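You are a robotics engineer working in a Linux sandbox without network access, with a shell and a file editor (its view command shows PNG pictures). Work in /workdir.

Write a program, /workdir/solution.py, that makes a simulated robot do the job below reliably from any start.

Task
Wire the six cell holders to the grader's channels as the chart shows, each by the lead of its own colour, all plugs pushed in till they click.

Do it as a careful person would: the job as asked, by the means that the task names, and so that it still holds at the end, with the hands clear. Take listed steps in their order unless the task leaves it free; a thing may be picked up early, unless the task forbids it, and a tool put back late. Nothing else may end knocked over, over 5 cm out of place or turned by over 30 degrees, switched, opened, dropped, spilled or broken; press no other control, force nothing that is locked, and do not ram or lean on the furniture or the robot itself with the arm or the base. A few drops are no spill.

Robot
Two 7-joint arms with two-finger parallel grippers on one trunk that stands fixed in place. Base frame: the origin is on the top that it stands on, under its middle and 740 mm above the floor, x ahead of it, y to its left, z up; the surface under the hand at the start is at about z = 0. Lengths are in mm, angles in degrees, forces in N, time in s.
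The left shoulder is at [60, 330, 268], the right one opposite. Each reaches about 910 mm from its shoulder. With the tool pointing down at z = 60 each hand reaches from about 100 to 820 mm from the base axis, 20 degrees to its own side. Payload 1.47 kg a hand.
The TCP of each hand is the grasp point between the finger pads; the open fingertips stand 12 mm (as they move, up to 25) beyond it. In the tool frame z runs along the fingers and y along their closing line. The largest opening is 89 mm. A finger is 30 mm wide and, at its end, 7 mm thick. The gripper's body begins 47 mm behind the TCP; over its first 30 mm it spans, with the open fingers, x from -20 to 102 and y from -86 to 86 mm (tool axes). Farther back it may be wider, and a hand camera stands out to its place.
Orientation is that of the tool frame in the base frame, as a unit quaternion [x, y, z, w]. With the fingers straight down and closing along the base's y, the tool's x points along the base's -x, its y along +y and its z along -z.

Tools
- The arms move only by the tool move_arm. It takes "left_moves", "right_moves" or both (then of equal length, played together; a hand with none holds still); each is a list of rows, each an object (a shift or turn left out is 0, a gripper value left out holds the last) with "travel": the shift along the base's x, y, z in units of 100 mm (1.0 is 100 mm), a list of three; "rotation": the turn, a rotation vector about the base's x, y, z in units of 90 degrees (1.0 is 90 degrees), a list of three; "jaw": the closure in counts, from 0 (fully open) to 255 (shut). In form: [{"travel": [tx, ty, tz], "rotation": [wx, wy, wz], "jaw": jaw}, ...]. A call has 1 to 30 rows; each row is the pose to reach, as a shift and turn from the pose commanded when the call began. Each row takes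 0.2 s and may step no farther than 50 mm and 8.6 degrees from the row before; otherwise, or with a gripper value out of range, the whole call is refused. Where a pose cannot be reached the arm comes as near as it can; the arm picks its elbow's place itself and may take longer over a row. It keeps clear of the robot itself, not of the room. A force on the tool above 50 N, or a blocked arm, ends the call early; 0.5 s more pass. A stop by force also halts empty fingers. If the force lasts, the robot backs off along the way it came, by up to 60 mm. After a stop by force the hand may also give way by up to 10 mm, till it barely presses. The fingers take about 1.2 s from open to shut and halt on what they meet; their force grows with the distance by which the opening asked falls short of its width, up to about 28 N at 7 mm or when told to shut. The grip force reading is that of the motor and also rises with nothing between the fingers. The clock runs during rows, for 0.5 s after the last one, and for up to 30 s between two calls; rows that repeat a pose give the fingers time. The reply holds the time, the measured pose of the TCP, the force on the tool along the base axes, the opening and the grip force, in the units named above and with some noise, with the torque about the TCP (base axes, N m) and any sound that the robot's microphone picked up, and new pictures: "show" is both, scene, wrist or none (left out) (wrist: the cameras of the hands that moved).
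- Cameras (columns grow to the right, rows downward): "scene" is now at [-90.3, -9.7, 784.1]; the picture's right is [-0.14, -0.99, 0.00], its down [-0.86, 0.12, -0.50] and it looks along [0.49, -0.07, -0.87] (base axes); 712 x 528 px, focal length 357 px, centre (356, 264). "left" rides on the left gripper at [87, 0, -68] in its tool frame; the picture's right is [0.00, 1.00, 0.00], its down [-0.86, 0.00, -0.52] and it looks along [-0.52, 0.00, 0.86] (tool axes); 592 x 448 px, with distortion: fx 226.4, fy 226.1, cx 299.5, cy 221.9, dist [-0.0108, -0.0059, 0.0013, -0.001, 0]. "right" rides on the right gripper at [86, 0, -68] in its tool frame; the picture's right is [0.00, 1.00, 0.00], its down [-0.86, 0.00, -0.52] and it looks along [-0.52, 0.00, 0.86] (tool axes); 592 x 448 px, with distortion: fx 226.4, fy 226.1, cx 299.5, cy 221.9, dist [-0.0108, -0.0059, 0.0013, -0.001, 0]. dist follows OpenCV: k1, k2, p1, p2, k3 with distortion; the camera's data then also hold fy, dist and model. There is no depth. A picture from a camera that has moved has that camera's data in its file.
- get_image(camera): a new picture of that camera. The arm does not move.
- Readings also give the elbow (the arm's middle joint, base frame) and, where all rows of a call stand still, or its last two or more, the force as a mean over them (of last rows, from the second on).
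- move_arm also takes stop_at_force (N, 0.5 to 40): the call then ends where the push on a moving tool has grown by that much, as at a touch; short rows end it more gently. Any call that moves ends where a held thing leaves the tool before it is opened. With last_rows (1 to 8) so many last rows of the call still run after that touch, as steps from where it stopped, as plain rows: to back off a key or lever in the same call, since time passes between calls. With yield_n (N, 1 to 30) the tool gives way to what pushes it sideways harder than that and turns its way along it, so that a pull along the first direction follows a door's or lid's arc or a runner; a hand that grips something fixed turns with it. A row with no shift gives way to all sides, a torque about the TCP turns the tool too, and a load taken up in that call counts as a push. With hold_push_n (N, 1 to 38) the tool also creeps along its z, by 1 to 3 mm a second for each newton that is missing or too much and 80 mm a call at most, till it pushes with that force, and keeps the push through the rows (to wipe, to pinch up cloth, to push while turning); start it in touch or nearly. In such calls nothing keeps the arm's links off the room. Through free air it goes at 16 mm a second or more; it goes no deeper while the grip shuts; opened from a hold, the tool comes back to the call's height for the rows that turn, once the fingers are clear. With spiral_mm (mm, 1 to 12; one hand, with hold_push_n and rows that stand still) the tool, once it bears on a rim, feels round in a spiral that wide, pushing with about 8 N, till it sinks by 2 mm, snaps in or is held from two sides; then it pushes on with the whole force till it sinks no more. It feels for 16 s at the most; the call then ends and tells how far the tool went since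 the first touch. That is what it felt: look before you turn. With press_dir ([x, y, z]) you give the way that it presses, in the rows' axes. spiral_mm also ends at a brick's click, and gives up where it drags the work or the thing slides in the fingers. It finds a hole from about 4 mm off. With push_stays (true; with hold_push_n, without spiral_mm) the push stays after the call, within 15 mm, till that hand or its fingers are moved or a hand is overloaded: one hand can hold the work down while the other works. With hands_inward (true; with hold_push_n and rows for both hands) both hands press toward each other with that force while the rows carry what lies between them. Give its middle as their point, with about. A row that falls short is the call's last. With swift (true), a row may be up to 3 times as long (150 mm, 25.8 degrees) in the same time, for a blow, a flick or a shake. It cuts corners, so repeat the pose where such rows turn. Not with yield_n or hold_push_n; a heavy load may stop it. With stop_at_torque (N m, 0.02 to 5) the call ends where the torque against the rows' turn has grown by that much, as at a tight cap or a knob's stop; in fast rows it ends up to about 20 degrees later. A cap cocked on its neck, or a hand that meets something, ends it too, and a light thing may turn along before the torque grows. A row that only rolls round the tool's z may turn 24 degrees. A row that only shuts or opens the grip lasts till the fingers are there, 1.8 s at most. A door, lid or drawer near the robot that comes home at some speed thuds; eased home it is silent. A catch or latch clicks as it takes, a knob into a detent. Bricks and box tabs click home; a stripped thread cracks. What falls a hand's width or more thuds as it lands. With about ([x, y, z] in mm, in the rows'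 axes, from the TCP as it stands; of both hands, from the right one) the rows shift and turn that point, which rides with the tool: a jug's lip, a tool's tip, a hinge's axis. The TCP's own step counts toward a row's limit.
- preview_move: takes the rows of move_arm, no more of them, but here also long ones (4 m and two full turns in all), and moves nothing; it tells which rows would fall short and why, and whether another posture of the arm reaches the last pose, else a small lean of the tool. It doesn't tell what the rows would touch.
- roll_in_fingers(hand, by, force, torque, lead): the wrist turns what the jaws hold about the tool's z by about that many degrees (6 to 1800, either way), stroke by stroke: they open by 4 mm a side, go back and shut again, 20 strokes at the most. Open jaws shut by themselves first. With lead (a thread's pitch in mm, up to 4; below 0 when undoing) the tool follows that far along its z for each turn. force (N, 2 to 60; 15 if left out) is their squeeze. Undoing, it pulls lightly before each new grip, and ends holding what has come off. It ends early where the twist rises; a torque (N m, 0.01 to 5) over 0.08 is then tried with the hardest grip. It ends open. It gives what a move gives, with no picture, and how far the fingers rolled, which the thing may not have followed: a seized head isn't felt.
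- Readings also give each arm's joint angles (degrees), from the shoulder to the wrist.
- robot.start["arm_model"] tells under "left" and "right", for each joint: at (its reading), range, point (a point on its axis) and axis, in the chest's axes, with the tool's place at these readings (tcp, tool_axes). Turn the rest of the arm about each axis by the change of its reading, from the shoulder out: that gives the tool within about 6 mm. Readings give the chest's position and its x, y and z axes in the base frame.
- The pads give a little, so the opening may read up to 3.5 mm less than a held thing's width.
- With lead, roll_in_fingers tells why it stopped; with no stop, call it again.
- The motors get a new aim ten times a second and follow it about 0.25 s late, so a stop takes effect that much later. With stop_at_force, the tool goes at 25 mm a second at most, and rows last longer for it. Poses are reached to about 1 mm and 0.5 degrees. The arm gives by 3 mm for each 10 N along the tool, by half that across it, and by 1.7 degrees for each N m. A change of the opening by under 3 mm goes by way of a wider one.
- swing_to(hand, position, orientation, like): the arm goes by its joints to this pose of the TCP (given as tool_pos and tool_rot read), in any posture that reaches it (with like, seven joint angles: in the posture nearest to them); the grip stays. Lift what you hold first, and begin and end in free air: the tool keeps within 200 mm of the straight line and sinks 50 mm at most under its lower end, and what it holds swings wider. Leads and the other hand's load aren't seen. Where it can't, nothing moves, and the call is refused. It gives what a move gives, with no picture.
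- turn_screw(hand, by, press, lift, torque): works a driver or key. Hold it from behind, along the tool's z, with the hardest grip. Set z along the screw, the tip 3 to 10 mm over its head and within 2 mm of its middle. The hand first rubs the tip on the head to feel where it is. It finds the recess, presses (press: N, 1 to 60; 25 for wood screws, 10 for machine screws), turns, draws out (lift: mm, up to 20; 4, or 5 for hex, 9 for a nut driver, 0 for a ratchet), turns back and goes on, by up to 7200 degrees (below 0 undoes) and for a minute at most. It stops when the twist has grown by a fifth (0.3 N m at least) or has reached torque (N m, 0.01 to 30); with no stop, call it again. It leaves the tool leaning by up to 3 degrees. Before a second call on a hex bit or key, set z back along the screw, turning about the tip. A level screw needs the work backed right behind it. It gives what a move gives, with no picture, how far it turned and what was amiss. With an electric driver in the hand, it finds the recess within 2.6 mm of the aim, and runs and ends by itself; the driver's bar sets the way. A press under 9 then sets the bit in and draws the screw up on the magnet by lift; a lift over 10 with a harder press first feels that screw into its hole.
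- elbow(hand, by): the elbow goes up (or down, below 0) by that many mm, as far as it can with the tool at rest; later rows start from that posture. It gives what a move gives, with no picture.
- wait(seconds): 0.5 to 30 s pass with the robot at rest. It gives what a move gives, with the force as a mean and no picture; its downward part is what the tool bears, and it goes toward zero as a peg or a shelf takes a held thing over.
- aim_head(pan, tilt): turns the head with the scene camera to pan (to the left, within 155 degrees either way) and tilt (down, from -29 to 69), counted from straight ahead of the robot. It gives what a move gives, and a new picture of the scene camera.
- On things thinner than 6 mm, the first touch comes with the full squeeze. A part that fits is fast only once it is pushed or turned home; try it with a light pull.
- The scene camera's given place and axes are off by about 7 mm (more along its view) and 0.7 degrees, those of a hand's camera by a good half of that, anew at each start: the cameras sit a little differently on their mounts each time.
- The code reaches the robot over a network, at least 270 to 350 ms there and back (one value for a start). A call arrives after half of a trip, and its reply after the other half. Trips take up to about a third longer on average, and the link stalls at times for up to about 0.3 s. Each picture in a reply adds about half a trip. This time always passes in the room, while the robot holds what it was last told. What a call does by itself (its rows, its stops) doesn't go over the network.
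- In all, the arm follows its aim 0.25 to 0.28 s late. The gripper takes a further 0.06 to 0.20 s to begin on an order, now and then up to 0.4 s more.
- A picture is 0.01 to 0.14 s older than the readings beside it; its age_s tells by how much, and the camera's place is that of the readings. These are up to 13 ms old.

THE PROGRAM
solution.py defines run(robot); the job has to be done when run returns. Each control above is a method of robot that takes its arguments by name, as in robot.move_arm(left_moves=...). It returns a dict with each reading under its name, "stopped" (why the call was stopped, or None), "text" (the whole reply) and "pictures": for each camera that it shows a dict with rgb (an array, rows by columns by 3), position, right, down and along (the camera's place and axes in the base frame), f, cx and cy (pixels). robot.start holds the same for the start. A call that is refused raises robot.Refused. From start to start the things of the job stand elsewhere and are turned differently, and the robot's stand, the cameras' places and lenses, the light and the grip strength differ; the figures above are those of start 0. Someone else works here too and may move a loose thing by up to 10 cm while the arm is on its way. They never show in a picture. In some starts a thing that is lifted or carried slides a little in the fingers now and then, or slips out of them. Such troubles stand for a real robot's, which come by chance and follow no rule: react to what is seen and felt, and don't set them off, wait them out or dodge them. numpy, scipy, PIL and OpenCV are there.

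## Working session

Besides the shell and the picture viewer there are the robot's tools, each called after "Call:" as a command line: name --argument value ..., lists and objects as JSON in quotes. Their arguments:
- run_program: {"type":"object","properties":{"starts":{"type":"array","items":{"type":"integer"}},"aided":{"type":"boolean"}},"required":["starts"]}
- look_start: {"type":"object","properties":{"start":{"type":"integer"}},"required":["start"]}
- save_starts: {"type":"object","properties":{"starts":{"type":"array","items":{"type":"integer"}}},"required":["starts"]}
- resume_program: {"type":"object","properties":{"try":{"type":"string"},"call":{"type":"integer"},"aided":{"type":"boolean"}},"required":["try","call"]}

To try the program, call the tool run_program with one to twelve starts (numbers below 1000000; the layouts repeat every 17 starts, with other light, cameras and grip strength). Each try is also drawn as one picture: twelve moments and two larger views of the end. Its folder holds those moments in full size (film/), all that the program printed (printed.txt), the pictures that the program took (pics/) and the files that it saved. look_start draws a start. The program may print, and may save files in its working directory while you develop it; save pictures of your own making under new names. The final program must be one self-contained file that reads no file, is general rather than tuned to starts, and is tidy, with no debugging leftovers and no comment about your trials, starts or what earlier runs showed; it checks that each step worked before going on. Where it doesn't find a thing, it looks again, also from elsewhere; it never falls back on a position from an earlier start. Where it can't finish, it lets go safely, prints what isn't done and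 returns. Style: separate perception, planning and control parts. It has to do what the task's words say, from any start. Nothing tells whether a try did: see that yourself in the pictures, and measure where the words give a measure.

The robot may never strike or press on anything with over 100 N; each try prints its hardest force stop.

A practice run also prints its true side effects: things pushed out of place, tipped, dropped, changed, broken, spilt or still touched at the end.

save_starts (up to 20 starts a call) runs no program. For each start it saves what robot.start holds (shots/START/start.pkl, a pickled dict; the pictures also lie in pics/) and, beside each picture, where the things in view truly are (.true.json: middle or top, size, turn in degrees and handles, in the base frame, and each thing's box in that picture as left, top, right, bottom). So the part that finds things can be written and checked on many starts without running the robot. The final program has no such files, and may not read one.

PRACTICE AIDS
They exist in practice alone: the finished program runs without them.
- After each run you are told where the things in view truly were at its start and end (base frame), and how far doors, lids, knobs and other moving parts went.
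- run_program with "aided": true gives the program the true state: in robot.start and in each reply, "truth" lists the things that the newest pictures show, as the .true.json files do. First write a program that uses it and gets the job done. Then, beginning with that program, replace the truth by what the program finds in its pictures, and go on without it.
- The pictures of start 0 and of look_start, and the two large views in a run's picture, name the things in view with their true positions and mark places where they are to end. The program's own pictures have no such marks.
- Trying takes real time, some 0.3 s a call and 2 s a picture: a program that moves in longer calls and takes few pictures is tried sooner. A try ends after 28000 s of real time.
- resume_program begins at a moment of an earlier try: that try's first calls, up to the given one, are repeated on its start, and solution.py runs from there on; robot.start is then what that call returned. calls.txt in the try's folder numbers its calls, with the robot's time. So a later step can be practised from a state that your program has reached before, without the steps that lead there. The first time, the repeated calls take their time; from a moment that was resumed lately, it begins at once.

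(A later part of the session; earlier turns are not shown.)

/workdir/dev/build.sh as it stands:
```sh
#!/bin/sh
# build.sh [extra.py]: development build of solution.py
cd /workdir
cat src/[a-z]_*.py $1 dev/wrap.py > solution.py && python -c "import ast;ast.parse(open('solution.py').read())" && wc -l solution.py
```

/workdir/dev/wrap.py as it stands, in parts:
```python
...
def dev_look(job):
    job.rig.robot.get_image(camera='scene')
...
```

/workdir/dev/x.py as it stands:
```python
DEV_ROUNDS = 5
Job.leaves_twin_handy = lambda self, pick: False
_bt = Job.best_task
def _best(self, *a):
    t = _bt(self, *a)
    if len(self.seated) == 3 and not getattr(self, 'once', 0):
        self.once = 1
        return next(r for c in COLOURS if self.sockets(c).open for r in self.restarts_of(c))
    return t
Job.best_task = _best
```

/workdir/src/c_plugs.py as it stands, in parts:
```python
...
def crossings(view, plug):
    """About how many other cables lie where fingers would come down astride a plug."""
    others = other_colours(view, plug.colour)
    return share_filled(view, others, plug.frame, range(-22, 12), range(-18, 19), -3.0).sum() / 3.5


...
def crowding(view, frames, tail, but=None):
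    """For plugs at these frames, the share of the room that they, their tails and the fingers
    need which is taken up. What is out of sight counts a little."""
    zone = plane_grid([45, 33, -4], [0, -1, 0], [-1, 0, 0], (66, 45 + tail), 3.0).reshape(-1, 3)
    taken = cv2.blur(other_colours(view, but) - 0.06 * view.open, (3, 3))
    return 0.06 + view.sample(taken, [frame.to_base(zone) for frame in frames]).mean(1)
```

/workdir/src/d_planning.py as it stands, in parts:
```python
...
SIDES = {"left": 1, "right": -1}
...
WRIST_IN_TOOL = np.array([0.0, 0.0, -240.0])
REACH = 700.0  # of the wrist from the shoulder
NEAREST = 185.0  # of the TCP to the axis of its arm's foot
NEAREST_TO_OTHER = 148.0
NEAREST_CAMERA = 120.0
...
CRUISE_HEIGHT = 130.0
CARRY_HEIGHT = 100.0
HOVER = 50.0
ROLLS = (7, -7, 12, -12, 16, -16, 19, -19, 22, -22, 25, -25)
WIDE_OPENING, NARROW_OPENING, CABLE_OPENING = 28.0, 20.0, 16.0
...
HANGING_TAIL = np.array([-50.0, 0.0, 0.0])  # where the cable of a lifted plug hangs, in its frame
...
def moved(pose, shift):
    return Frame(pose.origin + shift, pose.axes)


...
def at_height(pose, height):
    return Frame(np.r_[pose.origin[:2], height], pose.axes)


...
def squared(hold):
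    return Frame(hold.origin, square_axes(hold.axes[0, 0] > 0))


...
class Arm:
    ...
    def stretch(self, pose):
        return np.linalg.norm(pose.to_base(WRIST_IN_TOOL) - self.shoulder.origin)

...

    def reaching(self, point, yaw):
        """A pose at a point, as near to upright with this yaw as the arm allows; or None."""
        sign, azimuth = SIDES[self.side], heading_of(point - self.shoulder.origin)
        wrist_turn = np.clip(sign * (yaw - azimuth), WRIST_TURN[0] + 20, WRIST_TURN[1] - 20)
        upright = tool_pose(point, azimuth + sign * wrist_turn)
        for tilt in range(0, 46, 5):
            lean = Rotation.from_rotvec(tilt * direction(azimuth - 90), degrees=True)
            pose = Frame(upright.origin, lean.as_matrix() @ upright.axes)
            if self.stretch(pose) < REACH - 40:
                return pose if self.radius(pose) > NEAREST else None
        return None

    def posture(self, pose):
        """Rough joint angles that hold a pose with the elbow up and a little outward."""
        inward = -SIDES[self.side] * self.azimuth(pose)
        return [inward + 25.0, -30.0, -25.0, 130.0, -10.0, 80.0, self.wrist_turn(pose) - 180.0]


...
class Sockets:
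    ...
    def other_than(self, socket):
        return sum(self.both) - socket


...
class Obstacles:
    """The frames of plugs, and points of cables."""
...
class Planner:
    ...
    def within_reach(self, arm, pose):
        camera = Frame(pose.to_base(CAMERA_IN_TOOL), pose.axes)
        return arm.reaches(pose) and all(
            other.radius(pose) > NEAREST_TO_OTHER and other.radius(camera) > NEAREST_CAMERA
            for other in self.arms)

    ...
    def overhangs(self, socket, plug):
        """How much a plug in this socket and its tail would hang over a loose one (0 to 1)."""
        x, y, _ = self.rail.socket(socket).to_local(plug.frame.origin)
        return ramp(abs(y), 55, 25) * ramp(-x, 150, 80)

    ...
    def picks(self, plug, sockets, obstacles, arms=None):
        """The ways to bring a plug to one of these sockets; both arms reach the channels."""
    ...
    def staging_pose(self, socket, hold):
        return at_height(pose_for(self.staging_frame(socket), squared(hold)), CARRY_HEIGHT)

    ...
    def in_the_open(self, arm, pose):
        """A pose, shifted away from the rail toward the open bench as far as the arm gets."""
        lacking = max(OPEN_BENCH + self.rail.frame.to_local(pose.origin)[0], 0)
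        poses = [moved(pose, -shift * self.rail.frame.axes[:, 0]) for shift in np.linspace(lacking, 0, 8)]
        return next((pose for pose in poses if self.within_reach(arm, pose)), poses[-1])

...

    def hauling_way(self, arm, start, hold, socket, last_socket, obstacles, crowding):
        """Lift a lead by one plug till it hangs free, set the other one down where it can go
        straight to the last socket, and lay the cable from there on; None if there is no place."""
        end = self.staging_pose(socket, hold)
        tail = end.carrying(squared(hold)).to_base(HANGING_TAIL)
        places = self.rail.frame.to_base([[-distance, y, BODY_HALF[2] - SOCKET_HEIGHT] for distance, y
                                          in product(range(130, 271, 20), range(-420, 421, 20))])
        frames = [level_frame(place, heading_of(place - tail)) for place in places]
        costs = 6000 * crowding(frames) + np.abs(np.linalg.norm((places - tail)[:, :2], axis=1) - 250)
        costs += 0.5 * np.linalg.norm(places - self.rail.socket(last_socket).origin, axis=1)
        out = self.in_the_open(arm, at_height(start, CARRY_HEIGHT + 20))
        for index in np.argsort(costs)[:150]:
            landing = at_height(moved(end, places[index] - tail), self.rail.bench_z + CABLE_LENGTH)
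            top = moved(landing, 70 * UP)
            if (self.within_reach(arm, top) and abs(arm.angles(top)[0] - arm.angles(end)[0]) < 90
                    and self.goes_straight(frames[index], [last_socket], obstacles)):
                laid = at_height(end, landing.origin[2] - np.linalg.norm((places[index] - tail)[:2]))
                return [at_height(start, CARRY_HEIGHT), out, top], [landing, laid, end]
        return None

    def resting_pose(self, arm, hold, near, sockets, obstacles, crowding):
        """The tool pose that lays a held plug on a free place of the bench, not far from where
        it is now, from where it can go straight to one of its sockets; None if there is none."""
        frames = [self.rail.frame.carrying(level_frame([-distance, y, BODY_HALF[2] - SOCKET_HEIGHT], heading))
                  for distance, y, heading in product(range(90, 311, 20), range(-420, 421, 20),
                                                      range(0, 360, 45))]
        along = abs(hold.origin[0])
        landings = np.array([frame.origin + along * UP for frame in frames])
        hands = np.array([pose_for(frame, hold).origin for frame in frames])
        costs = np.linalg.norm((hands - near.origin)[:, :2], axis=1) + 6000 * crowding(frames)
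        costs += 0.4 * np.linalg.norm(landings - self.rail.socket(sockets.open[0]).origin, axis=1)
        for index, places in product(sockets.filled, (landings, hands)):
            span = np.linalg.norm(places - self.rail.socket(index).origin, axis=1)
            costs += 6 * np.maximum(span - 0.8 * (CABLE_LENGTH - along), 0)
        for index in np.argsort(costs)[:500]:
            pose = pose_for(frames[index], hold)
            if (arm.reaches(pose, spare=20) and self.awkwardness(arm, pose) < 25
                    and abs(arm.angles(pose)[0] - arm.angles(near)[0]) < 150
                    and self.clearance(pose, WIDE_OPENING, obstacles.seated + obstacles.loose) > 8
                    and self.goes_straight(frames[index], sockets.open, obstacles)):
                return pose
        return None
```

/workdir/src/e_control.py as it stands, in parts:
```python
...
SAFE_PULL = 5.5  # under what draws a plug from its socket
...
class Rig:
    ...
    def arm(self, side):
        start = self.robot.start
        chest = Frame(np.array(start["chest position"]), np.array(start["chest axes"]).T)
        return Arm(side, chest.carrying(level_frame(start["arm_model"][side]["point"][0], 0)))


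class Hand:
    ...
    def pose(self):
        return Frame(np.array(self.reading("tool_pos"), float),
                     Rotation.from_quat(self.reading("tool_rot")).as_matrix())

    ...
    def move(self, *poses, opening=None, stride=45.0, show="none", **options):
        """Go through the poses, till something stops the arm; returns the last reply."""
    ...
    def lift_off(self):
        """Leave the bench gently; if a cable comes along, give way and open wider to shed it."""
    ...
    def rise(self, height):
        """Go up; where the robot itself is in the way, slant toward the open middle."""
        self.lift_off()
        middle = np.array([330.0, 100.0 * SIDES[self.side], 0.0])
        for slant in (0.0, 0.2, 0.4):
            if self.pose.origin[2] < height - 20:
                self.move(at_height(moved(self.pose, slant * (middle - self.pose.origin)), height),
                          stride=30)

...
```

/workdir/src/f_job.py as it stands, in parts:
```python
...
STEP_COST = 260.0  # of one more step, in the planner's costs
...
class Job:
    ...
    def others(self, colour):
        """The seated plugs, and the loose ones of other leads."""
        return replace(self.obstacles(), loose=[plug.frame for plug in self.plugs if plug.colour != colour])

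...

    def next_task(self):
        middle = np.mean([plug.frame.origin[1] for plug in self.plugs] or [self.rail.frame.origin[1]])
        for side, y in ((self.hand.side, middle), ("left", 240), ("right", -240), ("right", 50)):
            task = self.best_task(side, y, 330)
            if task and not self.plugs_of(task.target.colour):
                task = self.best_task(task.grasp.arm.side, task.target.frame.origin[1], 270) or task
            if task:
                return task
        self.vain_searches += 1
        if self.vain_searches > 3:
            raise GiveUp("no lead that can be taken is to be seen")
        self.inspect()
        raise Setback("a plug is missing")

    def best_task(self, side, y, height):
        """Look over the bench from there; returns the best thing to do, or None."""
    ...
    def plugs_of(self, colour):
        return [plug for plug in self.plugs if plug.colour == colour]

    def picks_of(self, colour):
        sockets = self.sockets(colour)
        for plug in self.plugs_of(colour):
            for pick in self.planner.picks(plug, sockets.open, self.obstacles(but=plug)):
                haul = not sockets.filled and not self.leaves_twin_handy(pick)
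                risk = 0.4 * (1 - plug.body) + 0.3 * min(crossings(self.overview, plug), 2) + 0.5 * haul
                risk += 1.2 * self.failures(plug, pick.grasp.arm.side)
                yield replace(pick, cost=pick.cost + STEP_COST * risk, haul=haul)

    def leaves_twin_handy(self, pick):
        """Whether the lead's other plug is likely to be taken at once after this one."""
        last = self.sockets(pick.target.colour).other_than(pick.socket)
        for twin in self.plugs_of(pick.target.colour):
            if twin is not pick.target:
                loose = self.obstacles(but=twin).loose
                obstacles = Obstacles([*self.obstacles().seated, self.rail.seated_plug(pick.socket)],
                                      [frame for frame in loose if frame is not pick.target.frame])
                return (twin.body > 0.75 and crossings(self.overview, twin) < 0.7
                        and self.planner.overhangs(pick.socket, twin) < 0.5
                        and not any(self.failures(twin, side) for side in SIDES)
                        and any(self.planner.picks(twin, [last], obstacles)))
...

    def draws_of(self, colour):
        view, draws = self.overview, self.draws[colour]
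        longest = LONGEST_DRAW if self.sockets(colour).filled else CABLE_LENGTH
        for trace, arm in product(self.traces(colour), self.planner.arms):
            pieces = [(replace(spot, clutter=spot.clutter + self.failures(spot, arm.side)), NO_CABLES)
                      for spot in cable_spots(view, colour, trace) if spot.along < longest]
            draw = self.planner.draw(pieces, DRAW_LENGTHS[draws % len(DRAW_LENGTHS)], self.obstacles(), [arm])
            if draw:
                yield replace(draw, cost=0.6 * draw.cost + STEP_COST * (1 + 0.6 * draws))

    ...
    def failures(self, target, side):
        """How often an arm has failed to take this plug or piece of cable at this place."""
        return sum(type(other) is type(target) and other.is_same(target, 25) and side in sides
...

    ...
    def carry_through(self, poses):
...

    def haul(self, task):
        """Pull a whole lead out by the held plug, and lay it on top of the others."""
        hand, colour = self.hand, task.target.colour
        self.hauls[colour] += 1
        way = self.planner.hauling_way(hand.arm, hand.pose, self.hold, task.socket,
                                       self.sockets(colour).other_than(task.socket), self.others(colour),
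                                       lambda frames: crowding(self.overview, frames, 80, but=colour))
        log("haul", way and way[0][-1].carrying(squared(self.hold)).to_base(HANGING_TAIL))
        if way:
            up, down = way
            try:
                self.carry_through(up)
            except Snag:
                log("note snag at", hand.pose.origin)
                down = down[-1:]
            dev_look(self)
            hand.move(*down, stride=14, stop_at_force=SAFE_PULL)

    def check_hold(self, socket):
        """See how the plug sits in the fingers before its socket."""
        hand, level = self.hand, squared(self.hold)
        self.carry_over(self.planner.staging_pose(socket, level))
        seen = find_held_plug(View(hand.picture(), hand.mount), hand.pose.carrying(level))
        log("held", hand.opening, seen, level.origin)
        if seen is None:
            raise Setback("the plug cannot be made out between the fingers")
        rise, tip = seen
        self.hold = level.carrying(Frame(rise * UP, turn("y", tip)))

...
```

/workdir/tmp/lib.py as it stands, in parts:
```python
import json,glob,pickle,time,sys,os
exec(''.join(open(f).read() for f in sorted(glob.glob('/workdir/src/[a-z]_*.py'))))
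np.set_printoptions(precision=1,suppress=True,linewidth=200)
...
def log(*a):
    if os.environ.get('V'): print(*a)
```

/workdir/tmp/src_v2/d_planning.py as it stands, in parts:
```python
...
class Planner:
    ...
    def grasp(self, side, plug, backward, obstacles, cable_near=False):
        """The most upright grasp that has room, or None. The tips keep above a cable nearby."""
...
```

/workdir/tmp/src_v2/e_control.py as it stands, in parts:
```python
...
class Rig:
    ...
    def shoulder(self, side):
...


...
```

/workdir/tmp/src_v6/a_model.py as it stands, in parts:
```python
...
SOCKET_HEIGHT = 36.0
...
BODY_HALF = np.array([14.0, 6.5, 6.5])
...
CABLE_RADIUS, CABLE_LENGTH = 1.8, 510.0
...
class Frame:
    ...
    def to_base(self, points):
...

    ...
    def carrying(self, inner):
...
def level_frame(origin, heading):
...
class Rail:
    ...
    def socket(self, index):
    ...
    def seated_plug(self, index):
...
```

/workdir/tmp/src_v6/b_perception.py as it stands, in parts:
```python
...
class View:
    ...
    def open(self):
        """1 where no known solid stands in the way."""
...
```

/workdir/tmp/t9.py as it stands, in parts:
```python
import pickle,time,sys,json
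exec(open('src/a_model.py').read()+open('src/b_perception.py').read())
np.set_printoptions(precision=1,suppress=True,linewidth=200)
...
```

View /workdir/tmp/a.png

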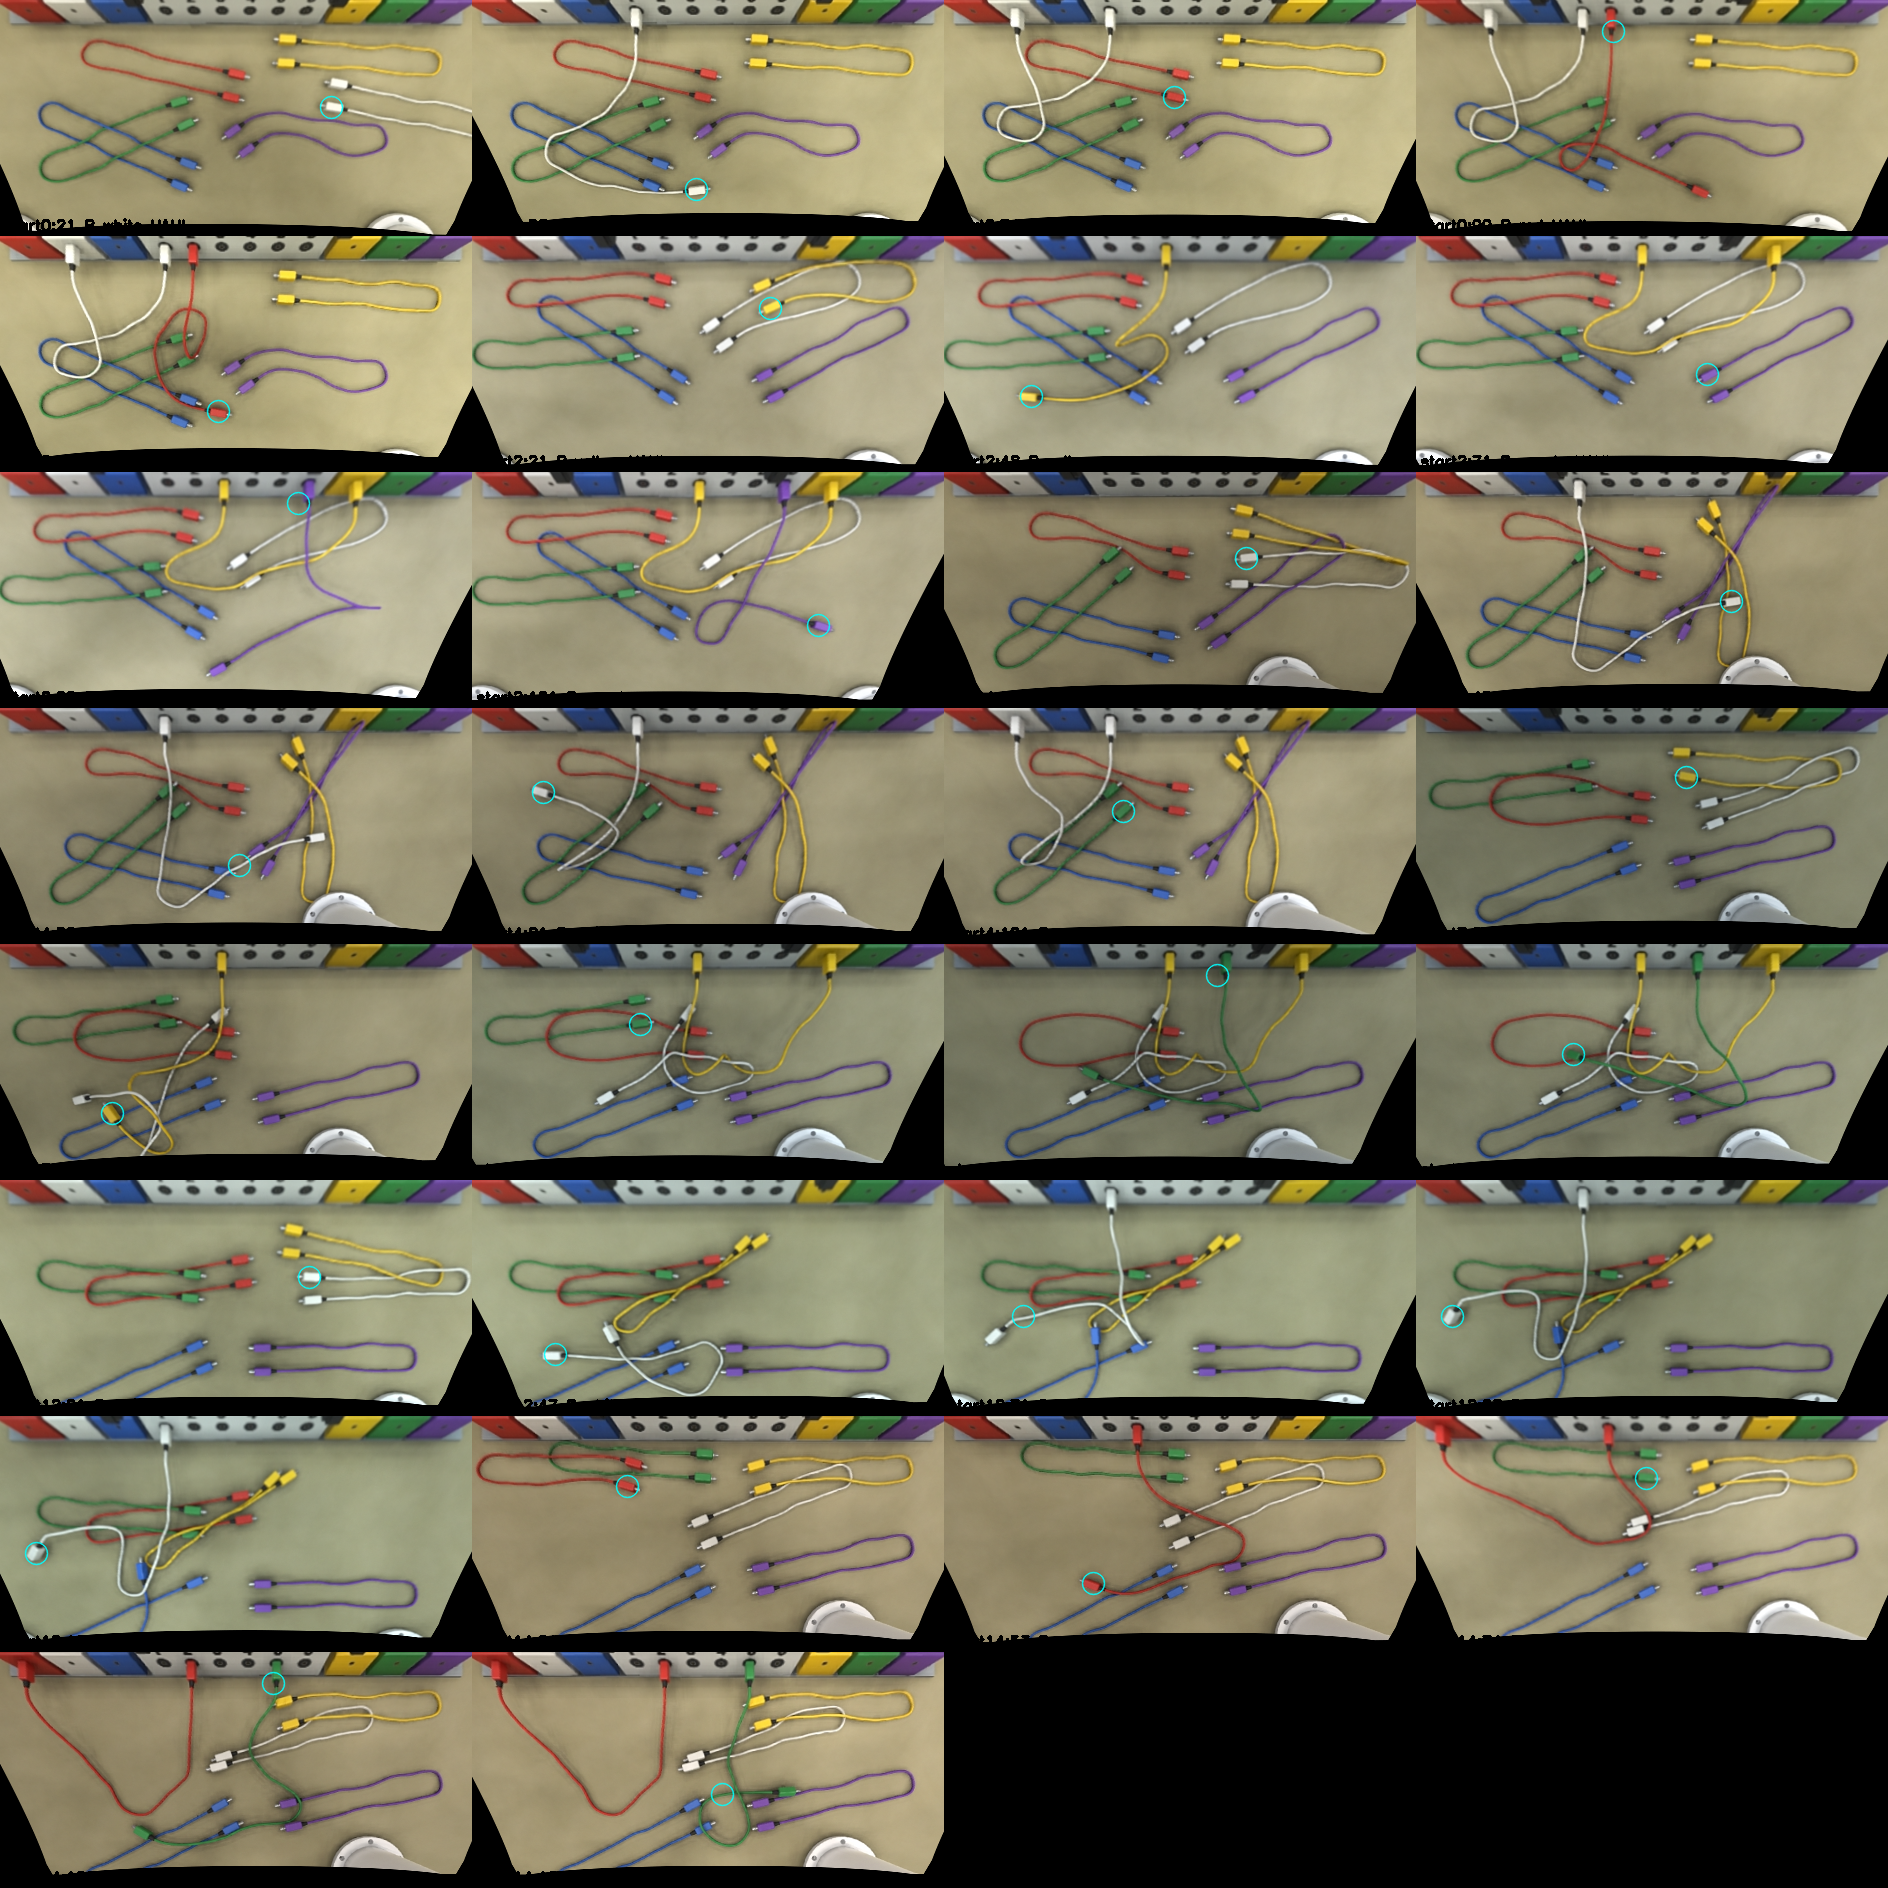

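```bash
cd /workdir; cat > tmp/ed.py <<'E'
def sub(f,a,b,n=1):
    s=open(f).read(); assert s.count(a)>=1,(f,a); 
    if n==1: assert s.count(a)==1,(f,a,s.count(a))
    open(f,'w').write(s.replace(a,b))
def cut(f,a,b,new=''):
    s=open(f).read(); i=s.index(a); j=s.index(b,i); open(f,'w').write(s[:i]+new+s[j:])
A,B,C,P,E_,J=['/workdir/src/'+f for f in ('a_model.py','b_perception.py','c_plugs.py','d_planning.py','e_control.py','f_job.py')]
E
python - <<'E'
exec(open('/workdir/tmp/ed.py').read())
cut(P,'    def hauling_way(self','    def resting_pose(','''    def remoteness(self, places):
        """A cost for laying a plug so near to the robot that it may end out of reach."""
        feet = [np.linalg.norm((places - arm.shoulder.origin)[:, :2], axis=1) for arm in self.arms]
        return 2.0 * np.maximum(NEAREST + 90 - np.min(feet, 0), 0) + 2.5 * np.maximum(200 - places[:, 0], 0)

    def hauling_way(self, arm, start, hold, socket, last_socket, crowding):
        """The way up that lifts a lead by one plug till it hangs free, and the way down that sets
        the other plug on a free place and lays the cable from there toward the socket."""
        end = self.staging_pose(socket, hold)
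        tail = end.carrying(squared(hold)).to_base(HANGING_TAIL)
        places = self.rail.frame.to_base([[-distance, y, BODY_HALF[2] - SOCKET_HEIGHT] for distance, y
                                          in product(range(130, 271, 20), range(-420, 421, 20))])
        spans = np.linalg.norm((places - tail)[:, :2], axis=1)
        tops = [at_height(moved(end, place - tail), HAULING_HEIGHT) for place in places]
        costs = (self.remoteness(places) + 0.5 * np.abs(spans - 250)
                 + 0.5 * np.linalg.norm(places - self.rail.socket(last_socket).origin, axis=1)
                 + [1000 * (arm.stretch(top) > HIGH_REACH or not self.within_reach(arm, top)) for top in tops])
        costs += sum(1500 * crowding([level_frame(place, heading) for place in places])
                     for heading in range(0, 360, 90))
        best = costs.argmin()
        out = self.in_the_open(arm, at_height(start, CARRY_HEIGHT + 20))
        up = [at_height(start, CARRY_HEIGHT), out, *(arm.raised(out, z) for z in (400, HAULING_HEIGHT))]
        touching = self.rail.bench_z + CABLE_LENGTH
        return [*up, tops[best]], [at_height(tops[best], touching), at_height(end, touching - spans[best]), end]

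''')
sub(P,'''    def posture(self, pose):''','''    def raised(self, pose, height):
        """A pose at a greater height, and as much nearer to the shoulder as that takes."""
        inward = (self.shoulder.origin - pose.origin) * [1, 1, 0]
        poses = [moved(at_height(pose, height), share * inward) for share in np.linspace(0, 0.6, 25)]
        return next((pose for pose in poses if self.stretch(pose) < HIGH_REACH), poses[-1])

    def posture(self, pose):''')
cut(P,'    def reaching(self','    def raised(')
sub(P,'''REACH = 700.0  # of the wrist from the shoulder
''','''REACH = 700.0  # of the wrist from the shoulder
HIGH_REACH = 670.0  # the same, high above the shoulder
''')
sub(P,'''CARRY_HEIGHT = 100.0
''','''CARRY_HEIGHT = 100.0
HAULING_HEIGHT = 572.0
''')
sub(P,'''        costs += 0.4 * np.linalg.norm(landings''','''        costs += self.remoteness(landings) + 0.4 * np.linalg.norm(landings''')
cut(J,'    def haul(self','    def check_hold(','''    def haul(self, task):
        """Pull a whole lead out by the held plug, and lay it on top of the others."""
        hand, colour = self.hand, task.target.colour
        self.hauls[colour] += 1
        up, down = self.planner.hauling_way(hand.arm, hand.pose, self.hold, task.socket,
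                                            self.sockets(colour).other_than(task.socket),
                                            lambda frames: crowding(self.overview, frames, 45, but=colour))
        log("haul", up[-1].carrying(squared(self.hold)).to_base(HANGING_TAIL))
        try:
            self.carry_through(up)
        except Snag:
            log("note snag at", hand.pose.origin)
            down = down[-1:]
        dev_look(self)
        hand.move(*down, stride=14, stop_at_force=SAFE_PULL)

''')
cut(J,'    def picks_of(self','    def draws_of(','''    def picks_of(self, colour):
        sockets, plugs = self.sockets(colour), self.plugs_of(colour)
        for plug in plugs:
            twin = next((other for other in plugs if other is not plug), None)
            for pick in self.planner.picks(plug, sockets.open, self.obstacles(but=plug)):
                haul = not sockets.filled and not (twin and self.is_handy(twin, pick))
                risk = 0.4 * (1 - plug.body) + 0.2 * min(crossings(self.overview, plug), 2)
                risk += 0.7 if haul else 0.6 * self.planner.overhangs(pick.socket, twin) if twin else 0.0
                risk += 1.2 * self.failures(plug, pick.grasp.arm.side)
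                yield replace(pick, cost=pick.cost + STEP_COST * risk, haul=haul)

    def is_handy(self, plug, earlier):
        """Whether a plug can be taken from where it lies once its lead's other one is in."""
        obstacles = Obstacles([*self.obstacles().seated, self.rail.seated_plug(earlier.socket)],
                              [other.frame for other in self.plugs if other.colour != plug.colour])
        last_socket = self.sockets(plug.colour).other_than(earlier.socket)
        return (plug.body > 0.7 and not any(self.failures(plug, side) for side in SIDES)
                and any(self.planner.picks(plug, [last_socket], obstacles)))

''')
sub(E_,'''        """Go up; where the robot itself is in the way, slant toward the open middle."""
        self.lift_off()
''','''        """Go up; where the robot itself is in the way, slant toward the open middle."""
        if height > CARRY_HEIGHT:
            self.lift_off()
''')
E
grep -n "reaching" src/*.py; echo "DEV_ROUNDS = 36" > dev/x.py; dev/build.sh dev/x.py; time python tmp/dry.py 1 | tail
```

```text
2089 solution.py
12
haul
haul
All six leads are plugged in as the chart shows.
442 calls
real	0m21.426s
user	0m20.934s
sys	0m0.716s
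```

```bash
cd /workdir; python - <<'E'
exec(open('/workdir/tmp/ed.py').read())
cut(J,'    def next_task(self):','        self.vain_searches += 1','''    def next_task(self):
        """The best thing to do; while a plug of its lead is not seen, look from elsewhere first."""
        ahead = self.rail.frame.origin[1]
        middle = np.mean([plug.frame.origin[1] for plug in self.plugs] or [ahead])
        for side, y, height in ((self.hand.side, middle, 330), ("left", 240, 300),
                                ("right", -240, 300), ("right", ahead, 290)):
            task = self.best_task(side, y, height)
            if task and len(self.plugs_of(task.target.colour)) >= len(self.sockets(task.target.colour).open):
                break
        if task:
            return task
''')
E
dev/build.sh dev/x.py; time python tmp/dry.py 1 | tail -3
```

```text
2092 solution.py
haul
All six leads are plugged in as the chart shows.
429 calls
real	0m20.241s
user	0m20.187s
sys	0m0.268s
```

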